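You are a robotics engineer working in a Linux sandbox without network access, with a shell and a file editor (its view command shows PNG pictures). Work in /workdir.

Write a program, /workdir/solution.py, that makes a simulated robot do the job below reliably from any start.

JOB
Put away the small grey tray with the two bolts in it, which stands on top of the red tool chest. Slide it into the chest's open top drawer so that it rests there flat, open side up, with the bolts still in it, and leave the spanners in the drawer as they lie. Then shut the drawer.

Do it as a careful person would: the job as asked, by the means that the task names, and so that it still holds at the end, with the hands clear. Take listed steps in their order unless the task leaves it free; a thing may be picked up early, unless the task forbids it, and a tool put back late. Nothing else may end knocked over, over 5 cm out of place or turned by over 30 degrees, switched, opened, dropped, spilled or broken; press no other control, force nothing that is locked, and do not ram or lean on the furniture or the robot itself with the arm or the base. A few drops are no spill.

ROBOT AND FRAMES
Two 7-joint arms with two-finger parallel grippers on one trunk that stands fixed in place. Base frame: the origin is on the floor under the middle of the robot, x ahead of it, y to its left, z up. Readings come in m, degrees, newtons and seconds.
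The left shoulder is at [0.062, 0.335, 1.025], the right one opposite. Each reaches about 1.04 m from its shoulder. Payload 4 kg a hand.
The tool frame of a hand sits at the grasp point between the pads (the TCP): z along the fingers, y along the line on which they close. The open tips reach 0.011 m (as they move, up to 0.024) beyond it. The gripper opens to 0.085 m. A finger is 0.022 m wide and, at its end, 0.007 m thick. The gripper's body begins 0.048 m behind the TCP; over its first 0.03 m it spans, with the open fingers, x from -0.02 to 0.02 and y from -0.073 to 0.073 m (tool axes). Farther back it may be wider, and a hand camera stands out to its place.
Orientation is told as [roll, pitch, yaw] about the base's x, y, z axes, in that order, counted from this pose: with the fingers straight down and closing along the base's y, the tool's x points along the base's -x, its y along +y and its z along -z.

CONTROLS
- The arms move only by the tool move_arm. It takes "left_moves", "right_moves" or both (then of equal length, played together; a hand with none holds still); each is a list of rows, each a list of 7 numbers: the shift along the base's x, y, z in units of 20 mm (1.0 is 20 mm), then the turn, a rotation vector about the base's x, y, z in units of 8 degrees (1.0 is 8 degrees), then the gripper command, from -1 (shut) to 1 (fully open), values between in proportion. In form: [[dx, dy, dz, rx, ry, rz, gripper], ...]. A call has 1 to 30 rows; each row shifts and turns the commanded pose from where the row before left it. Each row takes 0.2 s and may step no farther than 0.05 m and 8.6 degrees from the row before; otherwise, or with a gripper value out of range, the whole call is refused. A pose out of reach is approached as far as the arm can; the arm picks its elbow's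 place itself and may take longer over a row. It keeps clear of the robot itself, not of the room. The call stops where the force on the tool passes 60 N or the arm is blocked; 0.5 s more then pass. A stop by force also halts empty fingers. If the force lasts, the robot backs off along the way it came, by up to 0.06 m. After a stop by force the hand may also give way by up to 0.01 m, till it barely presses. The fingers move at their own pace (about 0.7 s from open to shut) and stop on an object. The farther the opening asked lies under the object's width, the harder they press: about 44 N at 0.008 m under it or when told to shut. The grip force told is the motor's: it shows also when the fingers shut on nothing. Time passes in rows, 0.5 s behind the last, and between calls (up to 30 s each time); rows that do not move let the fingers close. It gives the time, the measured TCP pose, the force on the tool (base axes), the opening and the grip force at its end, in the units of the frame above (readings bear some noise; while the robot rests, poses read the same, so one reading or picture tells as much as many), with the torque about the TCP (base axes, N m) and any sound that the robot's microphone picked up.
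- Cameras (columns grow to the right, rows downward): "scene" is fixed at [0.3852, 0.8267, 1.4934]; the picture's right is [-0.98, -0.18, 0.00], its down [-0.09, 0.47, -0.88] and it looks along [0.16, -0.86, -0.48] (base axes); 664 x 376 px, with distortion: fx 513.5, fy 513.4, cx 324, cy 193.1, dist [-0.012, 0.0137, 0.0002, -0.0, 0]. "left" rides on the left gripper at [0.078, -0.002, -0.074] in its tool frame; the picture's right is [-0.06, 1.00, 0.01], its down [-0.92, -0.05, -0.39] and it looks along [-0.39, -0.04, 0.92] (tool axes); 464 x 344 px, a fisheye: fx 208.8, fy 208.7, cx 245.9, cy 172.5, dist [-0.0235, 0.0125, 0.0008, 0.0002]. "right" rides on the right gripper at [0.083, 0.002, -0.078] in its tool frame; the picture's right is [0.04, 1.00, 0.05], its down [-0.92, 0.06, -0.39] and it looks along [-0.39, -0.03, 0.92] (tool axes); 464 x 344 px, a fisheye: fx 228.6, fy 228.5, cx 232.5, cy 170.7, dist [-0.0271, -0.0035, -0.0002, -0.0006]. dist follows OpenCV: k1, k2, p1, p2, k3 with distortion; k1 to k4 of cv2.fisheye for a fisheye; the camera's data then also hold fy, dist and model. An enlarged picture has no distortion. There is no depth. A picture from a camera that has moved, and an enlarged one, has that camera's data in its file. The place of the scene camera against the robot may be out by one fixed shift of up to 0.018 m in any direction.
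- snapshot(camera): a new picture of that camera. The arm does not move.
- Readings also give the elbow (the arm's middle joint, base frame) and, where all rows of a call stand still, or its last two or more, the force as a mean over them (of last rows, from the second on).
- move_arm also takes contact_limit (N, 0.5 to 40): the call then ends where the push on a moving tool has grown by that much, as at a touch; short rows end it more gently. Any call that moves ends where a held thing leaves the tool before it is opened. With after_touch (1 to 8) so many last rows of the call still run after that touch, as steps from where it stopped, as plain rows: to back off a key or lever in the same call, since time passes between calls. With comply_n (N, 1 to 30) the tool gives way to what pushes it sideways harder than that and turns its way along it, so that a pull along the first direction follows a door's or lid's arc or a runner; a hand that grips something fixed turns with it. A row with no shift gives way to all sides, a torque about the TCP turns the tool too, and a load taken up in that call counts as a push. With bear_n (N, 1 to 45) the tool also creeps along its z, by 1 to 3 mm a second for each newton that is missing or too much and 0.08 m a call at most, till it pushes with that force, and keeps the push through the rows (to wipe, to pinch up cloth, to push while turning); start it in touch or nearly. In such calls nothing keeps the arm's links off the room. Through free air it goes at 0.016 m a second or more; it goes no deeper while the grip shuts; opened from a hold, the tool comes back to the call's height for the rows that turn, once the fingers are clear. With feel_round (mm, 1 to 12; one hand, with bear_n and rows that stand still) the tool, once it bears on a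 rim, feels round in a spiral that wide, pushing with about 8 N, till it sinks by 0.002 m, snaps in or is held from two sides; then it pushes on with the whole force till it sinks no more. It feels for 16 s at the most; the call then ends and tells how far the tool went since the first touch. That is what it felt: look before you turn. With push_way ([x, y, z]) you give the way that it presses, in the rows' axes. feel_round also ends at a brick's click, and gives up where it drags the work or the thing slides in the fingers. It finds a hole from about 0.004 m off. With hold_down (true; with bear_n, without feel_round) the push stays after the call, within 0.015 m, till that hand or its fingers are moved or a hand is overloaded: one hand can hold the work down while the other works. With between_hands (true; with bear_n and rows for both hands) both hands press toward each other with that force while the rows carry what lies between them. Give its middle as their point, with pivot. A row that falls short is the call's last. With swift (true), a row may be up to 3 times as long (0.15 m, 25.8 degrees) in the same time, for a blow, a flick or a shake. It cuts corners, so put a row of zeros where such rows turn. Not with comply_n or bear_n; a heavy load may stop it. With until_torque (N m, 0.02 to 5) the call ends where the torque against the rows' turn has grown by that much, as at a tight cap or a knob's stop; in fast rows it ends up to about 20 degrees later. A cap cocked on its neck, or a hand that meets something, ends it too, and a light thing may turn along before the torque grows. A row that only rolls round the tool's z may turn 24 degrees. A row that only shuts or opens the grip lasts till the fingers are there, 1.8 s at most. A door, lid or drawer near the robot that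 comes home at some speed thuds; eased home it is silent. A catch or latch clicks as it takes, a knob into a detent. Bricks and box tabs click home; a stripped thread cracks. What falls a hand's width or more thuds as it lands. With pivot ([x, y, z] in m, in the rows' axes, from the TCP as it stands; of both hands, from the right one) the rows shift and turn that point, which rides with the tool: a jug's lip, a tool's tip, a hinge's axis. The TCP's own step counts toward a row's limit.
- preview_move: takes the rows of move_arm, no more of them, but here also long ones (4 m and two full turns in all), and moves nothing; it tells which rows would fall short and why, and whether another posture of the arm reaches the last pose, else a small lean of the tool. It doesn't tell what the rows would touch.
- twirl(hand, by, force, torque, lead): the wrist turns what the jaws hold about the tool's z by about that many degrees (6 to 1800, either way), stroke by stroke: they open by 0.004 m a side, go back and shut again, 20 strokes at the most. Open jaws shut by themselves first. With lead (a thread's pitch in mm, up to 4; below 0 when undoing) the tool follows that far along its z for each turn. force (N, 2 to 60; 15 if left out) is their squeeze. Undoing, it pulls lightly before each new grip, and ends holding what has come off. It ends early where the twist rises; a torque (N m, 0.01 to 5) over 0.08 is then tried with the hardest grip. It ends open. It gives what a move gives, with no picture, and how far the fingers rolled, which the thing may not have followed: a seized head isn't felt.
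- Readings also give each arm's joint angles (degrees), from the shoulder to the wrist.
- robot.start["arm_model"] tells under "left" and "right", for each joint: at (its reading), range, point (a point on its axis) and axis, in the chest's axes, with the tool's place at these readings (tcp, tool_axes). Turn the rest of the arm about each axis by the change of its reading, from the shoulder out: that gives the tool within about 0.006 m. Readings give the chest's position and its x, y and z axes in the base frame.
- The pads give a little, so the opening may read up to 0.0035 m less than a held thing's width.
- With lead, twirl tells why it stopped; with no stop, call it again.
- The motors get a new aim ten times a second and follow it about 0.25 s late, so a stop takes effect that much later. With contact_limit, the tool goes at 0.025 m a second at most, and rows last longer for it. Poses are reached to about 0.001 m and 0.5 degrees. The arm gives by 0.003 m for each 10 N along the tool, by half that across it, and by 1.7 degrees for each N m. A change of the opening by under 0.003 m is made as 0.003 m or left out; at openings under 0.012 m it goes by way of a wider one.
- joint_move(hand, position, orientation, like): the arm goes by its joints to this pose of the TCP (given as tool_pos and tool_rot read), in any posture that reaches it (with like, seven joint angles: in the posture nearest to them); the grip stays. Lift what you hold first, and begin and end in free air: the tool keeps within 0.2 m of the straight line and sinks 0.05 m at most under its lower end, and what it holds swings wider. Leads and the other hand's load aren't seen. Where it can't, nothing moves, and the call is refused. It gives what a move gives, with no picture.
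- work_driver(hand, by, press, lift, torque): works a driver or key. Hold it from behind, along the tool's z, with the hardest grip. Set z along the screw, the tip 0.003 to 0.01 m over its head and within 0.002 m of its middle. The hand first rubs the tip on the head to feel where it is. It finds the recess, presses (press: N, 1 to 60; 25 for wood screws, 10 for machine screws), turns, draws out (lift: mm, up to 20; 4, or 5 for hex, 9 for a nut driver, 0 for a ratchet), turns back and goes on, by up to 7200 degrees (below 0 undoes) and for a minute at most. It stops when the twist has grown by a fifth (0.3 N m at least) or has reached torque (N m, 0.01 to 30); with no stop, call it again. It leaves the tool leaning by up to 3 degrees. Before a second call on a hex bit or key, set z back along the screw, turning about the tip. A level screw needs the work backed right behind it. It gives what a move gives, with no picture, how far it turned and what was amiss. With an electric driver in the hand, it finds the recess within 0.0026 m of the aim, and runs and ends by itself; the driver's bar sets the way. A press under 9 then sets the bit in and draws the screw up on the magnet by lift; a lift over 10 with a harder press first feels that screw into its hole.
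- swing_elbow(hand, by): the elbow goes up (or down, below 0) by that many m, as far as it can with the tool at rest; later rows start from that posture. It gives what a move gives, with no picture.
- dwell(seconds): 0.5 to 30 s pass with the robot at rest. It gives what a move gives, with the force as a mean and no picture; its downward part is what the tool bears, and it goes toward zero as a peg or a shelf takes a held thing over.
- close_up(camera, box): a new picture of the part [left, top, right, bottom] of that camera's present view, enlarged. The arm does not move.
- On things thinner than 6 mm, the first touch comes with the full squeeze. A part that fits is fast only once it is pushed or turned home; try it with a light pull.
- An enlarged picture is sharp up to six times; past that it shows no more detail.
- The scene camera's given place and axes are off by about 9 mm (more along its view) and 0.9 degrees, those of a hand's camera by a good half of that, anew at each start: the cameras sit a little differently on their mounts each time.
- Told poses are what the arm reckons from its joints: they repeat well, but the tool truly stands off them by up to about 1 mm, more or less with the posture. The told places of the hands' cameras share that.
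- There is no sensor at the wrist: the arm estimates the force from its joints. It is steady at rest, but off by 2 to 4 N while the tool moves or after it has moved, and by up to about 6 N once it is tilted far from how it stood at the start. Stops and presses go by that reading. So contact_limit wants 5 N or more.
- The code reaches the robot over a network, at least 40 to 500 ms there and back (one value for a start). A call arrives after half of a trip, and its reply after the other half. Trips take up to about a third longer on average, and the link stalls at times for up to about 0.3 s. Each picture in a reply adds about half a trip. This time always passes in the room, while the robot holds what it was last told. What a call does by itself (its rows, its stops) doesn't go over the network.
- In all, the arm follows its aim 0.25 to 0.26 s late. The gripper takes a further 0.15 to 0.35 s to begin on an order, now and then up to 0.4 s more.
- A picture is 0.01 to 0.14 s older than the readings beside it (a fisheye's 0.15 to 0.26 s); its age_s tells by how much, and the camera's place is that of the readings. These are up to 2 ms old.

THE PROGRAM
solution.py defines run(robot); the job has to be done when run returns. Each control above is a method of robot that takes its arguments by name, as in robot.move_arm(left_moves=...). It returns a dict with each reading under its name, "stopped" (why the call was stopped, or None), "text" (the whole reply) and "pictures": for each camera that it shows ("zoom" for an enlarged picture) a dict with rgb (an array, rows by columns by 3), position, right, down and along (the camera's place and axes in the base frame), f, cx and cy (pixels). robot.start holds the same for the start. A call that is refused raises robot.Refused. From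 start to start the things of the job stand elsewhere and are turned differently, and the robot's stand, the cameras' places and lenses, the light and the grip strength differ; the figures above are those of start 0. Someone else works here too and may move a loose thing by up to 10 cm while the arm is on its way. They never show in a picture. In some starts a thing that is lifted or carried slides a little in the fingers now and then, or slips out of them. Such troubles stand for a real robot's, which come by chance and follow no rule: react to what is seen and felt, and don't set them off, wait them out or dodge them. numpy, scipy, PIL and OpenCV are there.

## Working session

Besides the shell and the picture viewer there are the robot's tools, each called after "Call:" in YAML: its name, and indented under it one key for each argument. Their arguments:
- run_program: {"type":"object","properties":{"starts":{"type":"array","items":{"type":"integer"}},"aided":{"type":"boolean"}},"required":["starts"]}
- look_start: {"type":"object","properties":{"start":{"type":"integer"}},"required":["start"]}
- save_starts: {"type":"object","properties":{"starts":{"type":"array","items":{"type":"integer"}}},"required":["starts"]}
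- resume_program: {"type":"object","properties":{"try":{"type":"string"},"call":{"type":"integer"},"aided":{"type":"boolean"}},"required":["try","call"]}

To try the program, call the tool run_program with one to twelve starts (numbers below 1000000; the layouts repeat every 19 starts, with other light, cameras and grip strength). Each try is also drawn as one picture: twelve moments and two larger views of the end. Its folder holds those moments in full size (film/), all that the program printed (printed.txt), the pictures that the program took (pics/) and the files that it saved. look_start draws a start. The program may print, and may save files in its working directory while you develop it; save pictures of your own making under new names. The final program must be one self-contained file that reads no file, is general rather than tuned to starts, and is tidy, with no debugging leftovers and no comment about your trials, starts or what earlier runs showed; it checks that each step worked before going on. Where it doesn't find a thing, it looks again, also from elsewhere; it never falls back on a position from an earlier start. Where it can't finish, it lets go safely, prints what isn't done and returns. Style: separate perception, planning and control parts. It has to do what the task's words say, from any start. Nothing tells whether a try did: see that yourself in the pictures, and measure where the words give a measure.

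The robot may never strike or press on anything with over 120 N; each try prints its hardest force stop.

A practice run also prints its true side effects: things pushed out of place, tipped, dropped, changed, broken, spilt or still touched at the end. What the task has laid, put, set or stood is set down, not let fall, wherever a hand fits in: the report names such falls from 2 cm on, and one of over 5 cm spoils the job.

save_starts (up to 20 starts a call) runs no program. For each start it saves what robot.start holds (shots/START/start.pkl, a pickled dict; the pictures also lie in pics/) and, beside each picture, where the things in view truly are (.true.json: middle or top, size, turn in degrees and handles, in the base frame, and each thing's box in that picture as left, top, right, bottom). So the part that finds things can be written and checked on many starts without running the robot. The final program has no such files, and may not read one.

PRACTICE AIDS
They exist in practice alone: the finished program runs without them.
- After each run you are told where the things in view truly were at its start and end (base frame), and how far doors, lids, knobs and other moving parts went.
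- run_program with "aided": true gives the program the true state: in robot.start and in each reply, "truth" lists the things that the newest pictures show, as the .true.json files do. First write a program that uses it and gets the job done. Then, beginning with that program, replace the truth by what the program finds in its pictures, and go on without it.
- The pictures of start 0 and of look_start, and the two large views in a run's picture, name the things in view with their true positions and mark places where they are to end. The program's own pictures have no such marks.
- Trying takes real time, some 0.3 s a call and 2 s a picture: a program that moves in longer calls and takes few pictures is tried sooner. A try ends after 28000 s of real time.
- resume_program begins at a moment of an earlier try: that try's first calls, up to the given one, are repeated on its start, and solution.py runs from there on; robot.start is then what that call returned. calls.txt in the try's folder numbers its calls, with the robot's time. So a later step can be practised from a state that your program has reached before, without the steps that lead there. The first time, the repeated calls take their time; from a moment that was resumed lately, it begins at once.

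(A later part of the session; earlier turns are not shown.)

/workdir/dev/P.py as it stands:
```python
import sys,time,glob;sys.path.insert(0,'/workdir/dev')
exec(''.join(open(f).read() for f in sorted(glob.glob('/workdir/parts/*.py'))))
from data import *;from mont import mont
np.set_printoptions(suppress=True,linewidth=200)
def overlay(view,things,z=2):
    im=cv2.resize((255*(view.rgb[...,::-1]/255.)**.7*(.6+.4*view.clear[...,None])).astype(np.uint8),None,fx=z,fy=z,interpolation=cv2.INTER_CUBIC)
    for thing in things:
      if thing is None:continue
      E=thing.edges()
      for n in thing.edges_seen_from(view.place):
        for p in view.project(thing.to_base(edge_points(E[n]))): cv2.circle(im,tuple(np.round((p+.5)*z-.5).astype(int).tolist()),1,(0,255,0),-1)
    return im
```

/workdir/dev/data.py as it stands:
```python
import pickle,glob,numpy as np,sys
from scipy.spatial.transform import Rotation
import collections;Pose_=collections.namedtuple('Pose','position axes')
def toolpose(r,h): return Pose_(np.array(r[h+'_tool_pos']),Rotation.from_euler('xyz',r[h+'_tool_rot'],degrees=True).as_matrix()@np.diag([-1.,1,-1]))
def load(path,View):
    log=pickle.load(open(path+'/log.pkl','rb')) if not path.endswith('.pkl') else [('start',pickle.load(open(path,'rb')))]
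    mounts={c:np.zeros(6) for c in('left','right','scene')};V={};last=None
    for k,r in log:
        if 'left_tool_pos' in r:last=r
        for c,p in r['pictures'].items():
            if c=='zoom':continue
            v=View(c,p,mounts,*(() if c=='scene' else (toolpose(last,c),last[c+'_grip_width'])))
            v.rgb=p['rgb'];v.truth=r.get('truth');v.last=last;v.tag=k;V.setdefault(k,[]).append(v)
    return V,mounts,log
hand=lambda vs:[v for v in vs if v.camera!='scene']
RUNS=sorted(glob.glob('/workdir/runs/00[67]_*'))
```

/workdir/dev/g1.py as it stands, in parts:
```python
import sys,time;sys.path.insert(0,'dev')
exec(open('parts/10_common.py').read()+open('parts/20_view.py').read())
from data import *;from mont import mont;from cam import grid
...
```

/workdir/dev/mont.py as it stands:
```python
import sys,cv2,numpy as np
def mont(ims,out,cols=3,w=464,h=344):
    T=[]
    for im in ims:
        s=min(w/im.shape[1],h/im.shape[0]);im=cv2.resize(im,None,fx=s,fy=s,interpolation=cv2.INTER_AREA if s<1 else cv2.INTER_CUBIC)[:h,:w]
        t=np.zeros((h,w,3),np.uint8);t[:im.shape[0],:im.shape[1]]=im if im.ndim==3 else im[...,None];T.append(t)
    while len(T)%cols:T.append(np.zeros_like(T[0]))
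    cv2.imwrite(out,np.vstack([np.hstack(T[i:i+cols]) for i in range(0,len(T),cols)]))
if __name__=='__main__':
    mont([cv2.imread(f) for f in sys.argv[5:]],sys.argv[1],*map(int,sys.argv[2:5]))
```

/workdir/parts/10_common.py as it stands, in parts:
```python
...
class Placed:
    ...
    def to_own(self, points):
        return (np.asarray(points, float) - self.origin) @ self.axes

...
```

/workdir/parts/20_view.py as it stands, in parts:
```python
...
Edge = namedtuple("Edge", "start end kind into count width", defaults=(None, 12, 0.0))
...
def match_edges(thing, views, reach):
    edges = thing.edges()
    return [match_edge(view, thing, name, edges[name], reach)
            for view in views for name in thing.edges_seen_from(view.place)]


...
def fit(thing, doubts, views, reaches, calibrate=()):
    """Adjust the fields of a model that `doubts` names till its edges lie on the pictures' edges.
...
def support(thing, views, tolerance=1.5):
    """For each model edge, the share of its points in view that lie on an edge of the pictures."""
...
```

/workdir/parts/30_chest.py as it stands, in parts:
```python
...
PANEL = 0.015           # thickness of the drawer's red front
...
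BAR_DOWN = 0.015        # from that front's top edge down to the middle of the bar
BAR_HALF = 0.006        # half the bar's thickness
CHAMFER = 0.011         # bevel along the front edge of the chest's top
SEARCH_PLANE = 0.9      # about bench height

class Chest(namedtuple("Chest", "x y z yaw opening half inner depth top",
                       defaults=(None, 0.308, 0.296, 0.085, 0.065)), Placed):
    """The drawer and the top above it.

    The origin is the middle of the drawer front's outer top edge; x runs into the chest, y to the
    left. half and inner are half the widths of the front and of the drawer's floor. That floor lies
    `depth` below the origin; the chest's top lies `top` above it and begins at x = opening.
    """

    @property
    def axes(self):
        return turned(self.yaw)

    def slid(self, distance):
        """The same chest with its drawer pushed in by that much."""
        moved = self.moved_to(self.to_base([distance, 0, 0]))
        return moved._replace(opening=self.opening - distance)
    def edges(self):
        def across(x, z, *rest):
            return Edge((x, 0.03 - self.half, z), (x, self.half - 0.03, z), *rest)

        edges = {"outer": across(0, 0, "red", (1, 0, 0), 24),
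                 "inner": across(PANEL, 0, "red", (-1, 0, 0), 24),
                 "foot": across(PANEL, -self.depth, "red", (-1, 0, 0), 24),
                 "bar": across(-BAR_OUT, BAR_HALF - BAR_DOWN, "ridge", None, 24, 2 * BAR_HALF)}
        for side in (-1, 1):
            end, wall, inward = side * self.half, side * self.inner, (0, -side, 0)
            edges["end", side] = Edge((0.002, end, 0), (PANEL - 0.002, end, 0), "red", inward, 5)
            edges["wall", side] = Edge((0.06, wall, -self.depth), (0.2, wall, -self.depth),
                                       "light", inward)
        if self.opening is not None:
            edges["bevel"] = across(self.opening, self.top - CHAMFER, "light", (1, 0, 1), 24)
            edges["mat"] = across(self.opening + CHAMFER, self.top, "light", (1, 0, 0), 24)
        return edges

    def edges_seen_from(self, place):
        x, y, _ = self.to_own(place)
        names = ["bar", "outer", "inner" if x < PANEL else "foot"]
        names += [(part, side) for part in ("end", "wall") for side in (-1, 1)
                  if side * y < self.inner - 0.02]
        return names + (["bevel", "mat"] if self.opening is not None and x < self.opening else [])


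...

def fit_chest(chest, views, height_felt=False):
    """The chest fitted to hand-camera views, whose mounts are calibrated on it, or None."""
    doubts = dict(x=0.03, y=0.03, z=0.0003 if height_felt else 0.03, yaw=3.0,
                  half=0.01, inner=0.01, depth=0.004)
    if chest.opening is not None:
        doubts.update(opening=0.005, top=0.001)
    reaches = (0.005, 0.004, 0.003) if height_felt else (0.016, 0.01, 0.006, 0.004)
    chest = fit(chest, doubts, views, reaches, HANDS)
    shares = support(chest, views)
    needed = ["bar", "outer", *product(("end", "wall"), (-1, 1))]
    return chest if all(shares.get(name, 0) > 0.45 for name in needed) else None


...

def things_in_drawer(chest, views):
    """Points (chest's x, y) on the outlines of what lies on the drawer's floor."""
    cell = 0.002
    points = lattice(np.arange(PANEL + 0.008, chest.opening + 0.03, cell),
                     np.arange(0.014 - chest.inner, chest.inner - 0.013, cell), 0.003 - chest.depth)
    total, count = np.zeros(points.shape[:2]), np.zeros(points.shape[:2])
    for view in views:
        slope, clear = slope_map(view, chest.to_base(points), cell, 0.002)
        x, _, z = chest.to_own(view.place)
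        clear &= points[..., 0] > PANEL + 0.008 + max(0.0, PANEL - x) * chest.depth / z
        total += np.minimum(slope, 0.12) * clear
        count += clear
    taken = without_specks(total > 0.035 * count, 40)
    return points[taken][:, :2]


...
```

View /workdir/dev/a.png

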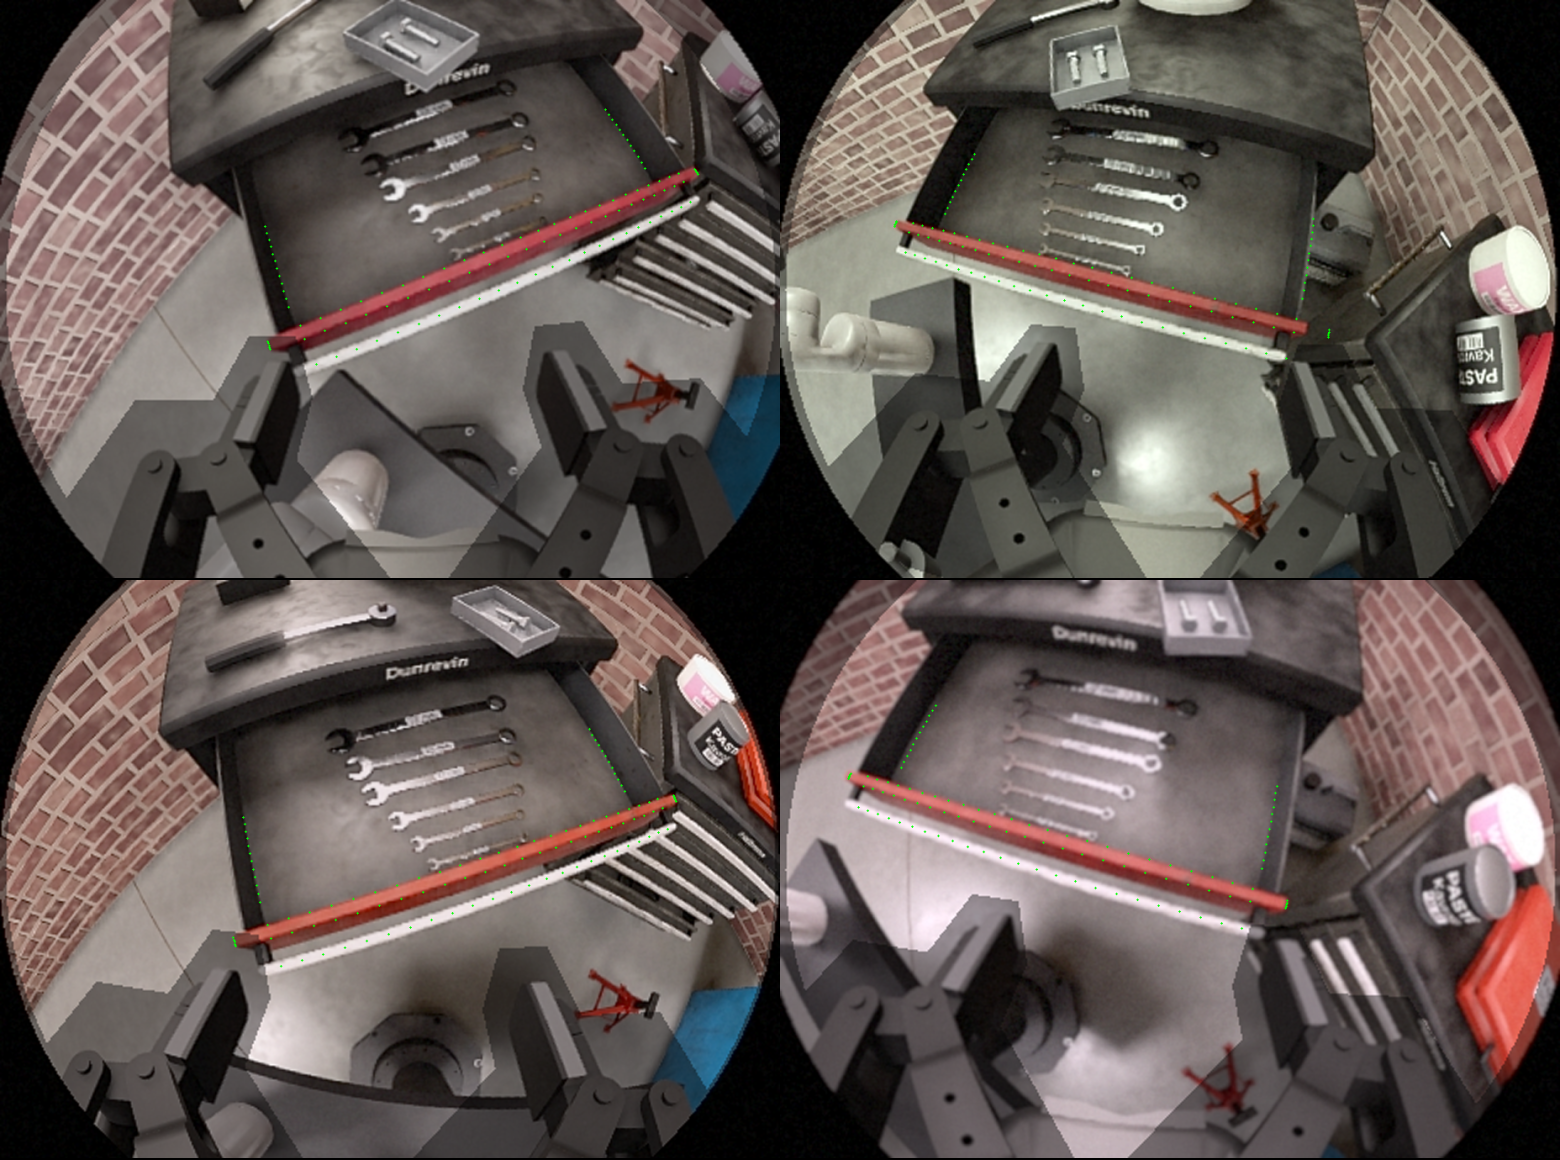

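```bash
cd /workdir && python - <<'E'
import re
p='parts/30_chest.py';s=open(p).read()
s=s.replace('''class Chest(namedtuple("Chest", "x y z yaw opening half inner depth top",
                       defaults=(None, 0.308, 0.296, 0.085, 0.065)), Placed):''','''class Chest(namedtuple("Chest", "x y z yaw opening inner half depth top",
                       defaults=(None, None, 0.308, 0.085, 0.065)), Placed):''')
s=s.replace('''    `depth` below the origin; the chest's top lies `top` above it and begins at x = opening.
''','''    `depth` below the origin; the chest's top lies `top` above it and begins at x = opening.
    opening and inner are None till they have been measured.
''')
s=s.replace('''            end, wall, inward = side * self.half, side * self.inner, (0, -side, 0)
            edges["end", side] = Edge((0.002, end, 0), (PANEL - 0.002, end, 0), "red", inward, 5)
            edges["wall", side] = Edge((0.06, wall, -self.depth), (0.2, wall, -self.depth),
                                       "light", inward)
''','''            end, inward = side * self.half, (0, -side, 0)
            edges["end", side] = Edge((0.002, end, 0), (PANEL - 0.002, end, 0), "red", inward, 6)
            if self.inner is not None:
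                wall = side * self.inner, -self.depth
                edges["wall", side] = Edge((0.06, *wall), (0.2, *wall), "light", inward)
''')
s=s.replace('''                  if side * y < self.inner - 0.02]
        return names + (["bevel", "mat"] if self.opening is not None and x < self.opening else [])
''','''                  if side * y < self.half - 0.03]
        return names + (["bevel", "mat"] if x < (self.opening or 0) else [])
''')
a=s.index('def fit_chest');b=s.index('def things_in_drawer')
s=s[:a]+'''def refit_chest(chest, views, height_felt=False):
    """The chest fitted closely to hand-camera views, whose mounts are calibrated on it."""
    doubts = dict(x=0.03, y=0.03, z=0.0003 if height_felt else 0.03, yaw=3.0,
                  half=0.006, inner=0.006, depth=0.003)
    if chest.opening is not None:
        doubts.update(opening=0.005, top=0.001)
    return fit(chest, doubts, views, (0.005, 0.004, 0.003), HANDS)


def find_chest(fresh_views, views):
    """The chest as one of the fresh views suggests it and all views bear it out, or None."""
    doubts = dict(x=0.05, y=0.05, z=0.05, yaw=4.0)
    for chest in filter(None, map(spot_front, fresh_views)):
        views[0].mounts.update({hand: np.zeros(6) for hand in HANDS})
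        chest = fit(chest, doubts, views, (0.04, 0.02))
        chest = fit(chest, doubts, views, (0.015, 0.008), HANDS)
        chest = refit_chest(chest._replace(inner=chest.half - SIDE_WALL), views)
        shares = support(chest, views, tolerance=2.0)
        if all(shares.get(name, 0) > 0.6 for name in ("bar", "outer", ("end", -1), ("end", 1))):
            return chest
    return None


'''+s[b:]
s=s.replace('''CHAMFER = 0.011 ''','''SIDE_WALL = 0.012       # how far that front stands out beyond the drawer's floor on each side
CHAMFER = 0.011 ''')
open(p,'w').write(s)
p='parts/20_view.py';s=open(p).read()
s=s.replace('''            for view in views for name in thing.edges_seen_from(view.place)]''','''            for view in views for name in thing.edges_seen_from(view.place) if name in edges]''')
open(p,'w').write(s)
p='dev/P.py';s=open(p).read()
s=s.replace("for n in thing.edges_seen_from(view.place):","for n in [n for n in thing.edges_seen_from(view.place) if n in E]:")
open(p,'w').write(s)
p='dev/t2.py';s=open(p).read()
s=s.replace('fit_chest','refit_chest').replace("    c=refit_chest(c._replace(z=","    print(np.round(list(support(c,vs,2).values()),2),np.round(c[5:8],4),round((c.to_own(H)[2]+BAR_DOWN)*1e3,1))\n    c=refit_chest(c._replace(z=")
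open(p,'w').write(s)
E
cd dev && python t2.py
```

```text
[1.   0.93 1.   1.   1.   1.   0.98] [0.2968 0.3088 0.0856] -0.5
_start0 [ 0.5 -0.6  0. ] op 1.0 -0.1 top 65.0 [1.1, -0.7, -3.1, 0.1, 0.0] [-0.0023 -0.0029] 0.97 1.7s 0.6s
[1.   0.9  1.   1.   1.   0.94 0.97] [0.2968 0.3087 0.0869] 3.3
start14 [1.1 0.1 0.1] op 1.2 1.0 top 64.5 [1.1, -2.4, -2.7, -0.5, 0.0] [-0.0018 -0.002 ] 1.00 1.7s 0.5s
[1.   0.88 1.   1.   1.   0.95 1.  ] [0.2942 0.3061 0.0856] -1.1
start20 [0.5 0.4 0. ] op -2.3 0.7 top 64.6 [0.2, -2.0, -1.9, -0.5, 0.0] [-0.0031 -0.0037] 0.99 1.8s 0.5s
[1.   0.97 1.   1.   1.   1.   1.  ] [0.2972 0.3092 0.0865] 1.0
start21 [0.9 0.7 0. ] op -1.0 1.5 top 64.3 [0.3, -1.9, -1.6, -0.5, 0.0] [-0.0023 -0.0027] 1.00 1.8s 0.6s
[1.   0.97 1.   1.   1.   1.   1.  ] [0.2964 0.3093 0.0835] -5.3
start22 [ 0.6  0.2 -0.1] op -0.8 1.8 top 64.6 [-0.5, 0.6, 0.6, -0.0, 0.0] [-0.0027 -0.003 ] 0.94 1.8s 0.6s
[1.   0.92 1.   1.   1.   0.94 0.96] [0.2972 0.3087 0.0861] 1.3
start23 [-0.3  0.7  0. ] op -3.0 0.6 top 64.5 [1.7, -0.2, -2.5, -0.4, 0.0] [-0.0013 -0.0018] 0.99 2.0s 0.6s
[1.   0.94 1.   1.   1.   0.98 0.98] [0.2971 0.3092 0.0855] -2.3
start24 [-0.5 -1.5  0.9] op -1.7 1.5 top 64.6 [0.3, -1.7, -0.8, -0.1, 0.0] [-0.0029 -0.003 ] 0.93 1.7s 0.6s
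[1.   0.97 1.   1.   1.   0.98 0.94] [0.2985 0.3108 0.0859] -2.2
start25 [-0.3  0.3 -0. ] op 0.2 1.9 top 65.0 [4.3, 0.2, -3.9, 0.5, 0.0] [-0.001  -0.0008] 0.91 1.6s 0.6s
[1.   0.9  1.   1.   1.   0.9  0.96] [0.2969 0.3088 0.0861] 1.7
start26 [-0.5  0.8  1. ] op -1.8 0.7 top 64.8 [1.2, -1.0, -2.9, 0.7, 0.0] [-0.0025 -0.0022] 0.95 1.7s 0.6s
[1.   0.96 1.   1.   1.   1.   1.  ] [0.2966 0.3094 0.085 ] -0.8
start27 [ 1.1 -1.6 -0. ] op -1.3 0.7 top 64.5 [0.3, 2.1, -2.2, -0.6, 0.0] [-0.0022 -0.003 ] 0.96 1.6s 0.5s
[1.   0.99 1.   1.   1.   1.   1.   1.  ] [0.2978 0.31   0.0856] 3.4
start28 [-0.9  0.9  0.1] op 0.0 0.6 top 64.2 [3.0, 0.7, -2.5, 0.5, 0.0] [-0.0017 -0.0023] 1.00 1.7s 0.6s
[1.   0.93 1.   1.   1.   1.   1.  ] [0.2955 0.3068 0.087 ] 0.8
start29 [0.8 0.6 1. ] op -3.1 1.6 top 64.2 [-0.4, -0.3, -3.2, -0.4, 0.0] [-0.0031 -0.0028] 0.97 1.7s 0.6s
[1.   0.93 1.   1.   1.   0.98 1.  ] [0.2949 0.3074 0.0846] -9.7
start30 [-1.2  1.1 -0.3] op -1.3 0.1 top 64.8 [0.3, 0.3, -0.4, -0.3, 0.0] [-0.0037 -0.003 ] 0.99 1.8s 0.6s
[1.   0.98 1.   1.   1.   1.   1.   1.  ] [0.2956 0.3081 0.0848] 0.0
start31 [ 0.3 -0.9  1. ] op -0.6 1.7 top 64.7 [-0.2, -0.1, -1.3, 0.3, 0.0] [-0.0036 -0.0023] 0.99 1.6s 0.5s
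```

View /workdir/dev/a.png

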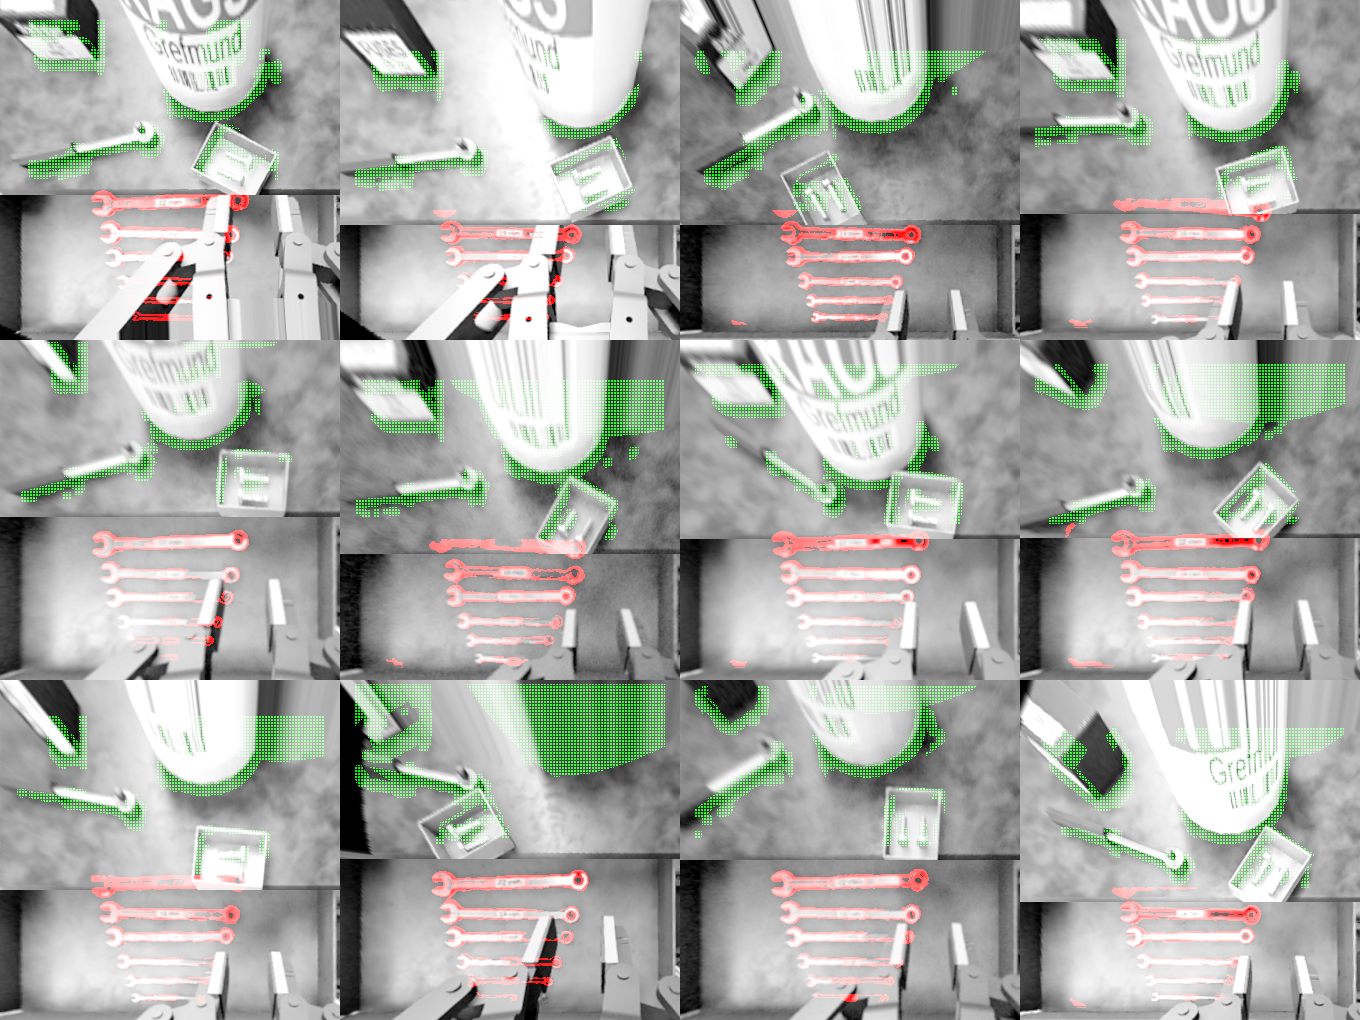

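```bash
cd /workdir && ls runs/007_start28 runs/007_start28/film && python - <<'E'
import pickle
s=pickle.load(open('shots/0/start.pkl','rb'))
print(s.keys());print(s['arm_model']['right'])
E
python dev/mont.py dev/a.png 3 500 380 $(ls runs/007_start28/film/* | sed -n '1p;6p;10p')
```

```text
runs/007_start28:
calls.txt
film
film.png
log.pkl
out.txt
pics
printed.txt
solution.py

runs/007_start28/film:
00_0s.png
01_7s.png
02_20s.png
03_26s.png
04_33s.png
05_41s.png
06_52s.png
07_59s.png
08_59s.png
09_76s.png
10_82s.png
11_82s.png
dict_keys(['stopped', 'text', 't', 'left_tool_pos', 'left_tool_rot', 'left_ft_force', 'left_moment', 'left_grip_width', 'left_grasp_force', 'left_joint angles', 'left_elbow', 'right_tool_pos', 'right_tool_rot', 'right_ft_force', 'right_moment', 'right_grip_width', 'right_grasp_force', 'right_joint angles', 'right_elbow', 'chest position', 'chest axes', 'pictures', 'arm_model'])
{'at': [32.93, 5.2, -0.31, 74.23, 0.02, 100.6, 146.75], 'range': [[-175.0, 175.0], [-126.0, 126.0], [-175.0, 175.0], [2.0, 145.0], [-175.0, 175.0], [-117.0, 117.0], [-175.0, 175.0]], 'point': [[0.06, -0.33, -0.1284], [0.0629, -0.3345, 0.0], [0.0824, -0.3295, 0.2095], [0.0949, -0.3138, 0.419], [0.2628, -0.1962, 0.4573], [0.3498, -0.139, 0.4767], [0.3496, -0.1388, 0.3092]], 'axis': [[0.0, 0.0, 1.0], [-0.5436, 0.8393, 0.0], [-0.0761, -0.0493, -0.9959], [-0.5481, 0.8364, 0.0005], [-0.8223, -0.5387, -0.1834], [-0.5481, 0.8364, 0.0001], [0.0006, 0.0002, 1.0]], 'slides': [False, False, False, False, False, False, False], 'tcp': [0.3495, -0.1389, 0.1672], 'tool_axes': [[-1.0, 0.0004, 0.0006], [0.0004, 1.0, -0.0002], [-0.0006, -0.0002, -1.0]]}
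```

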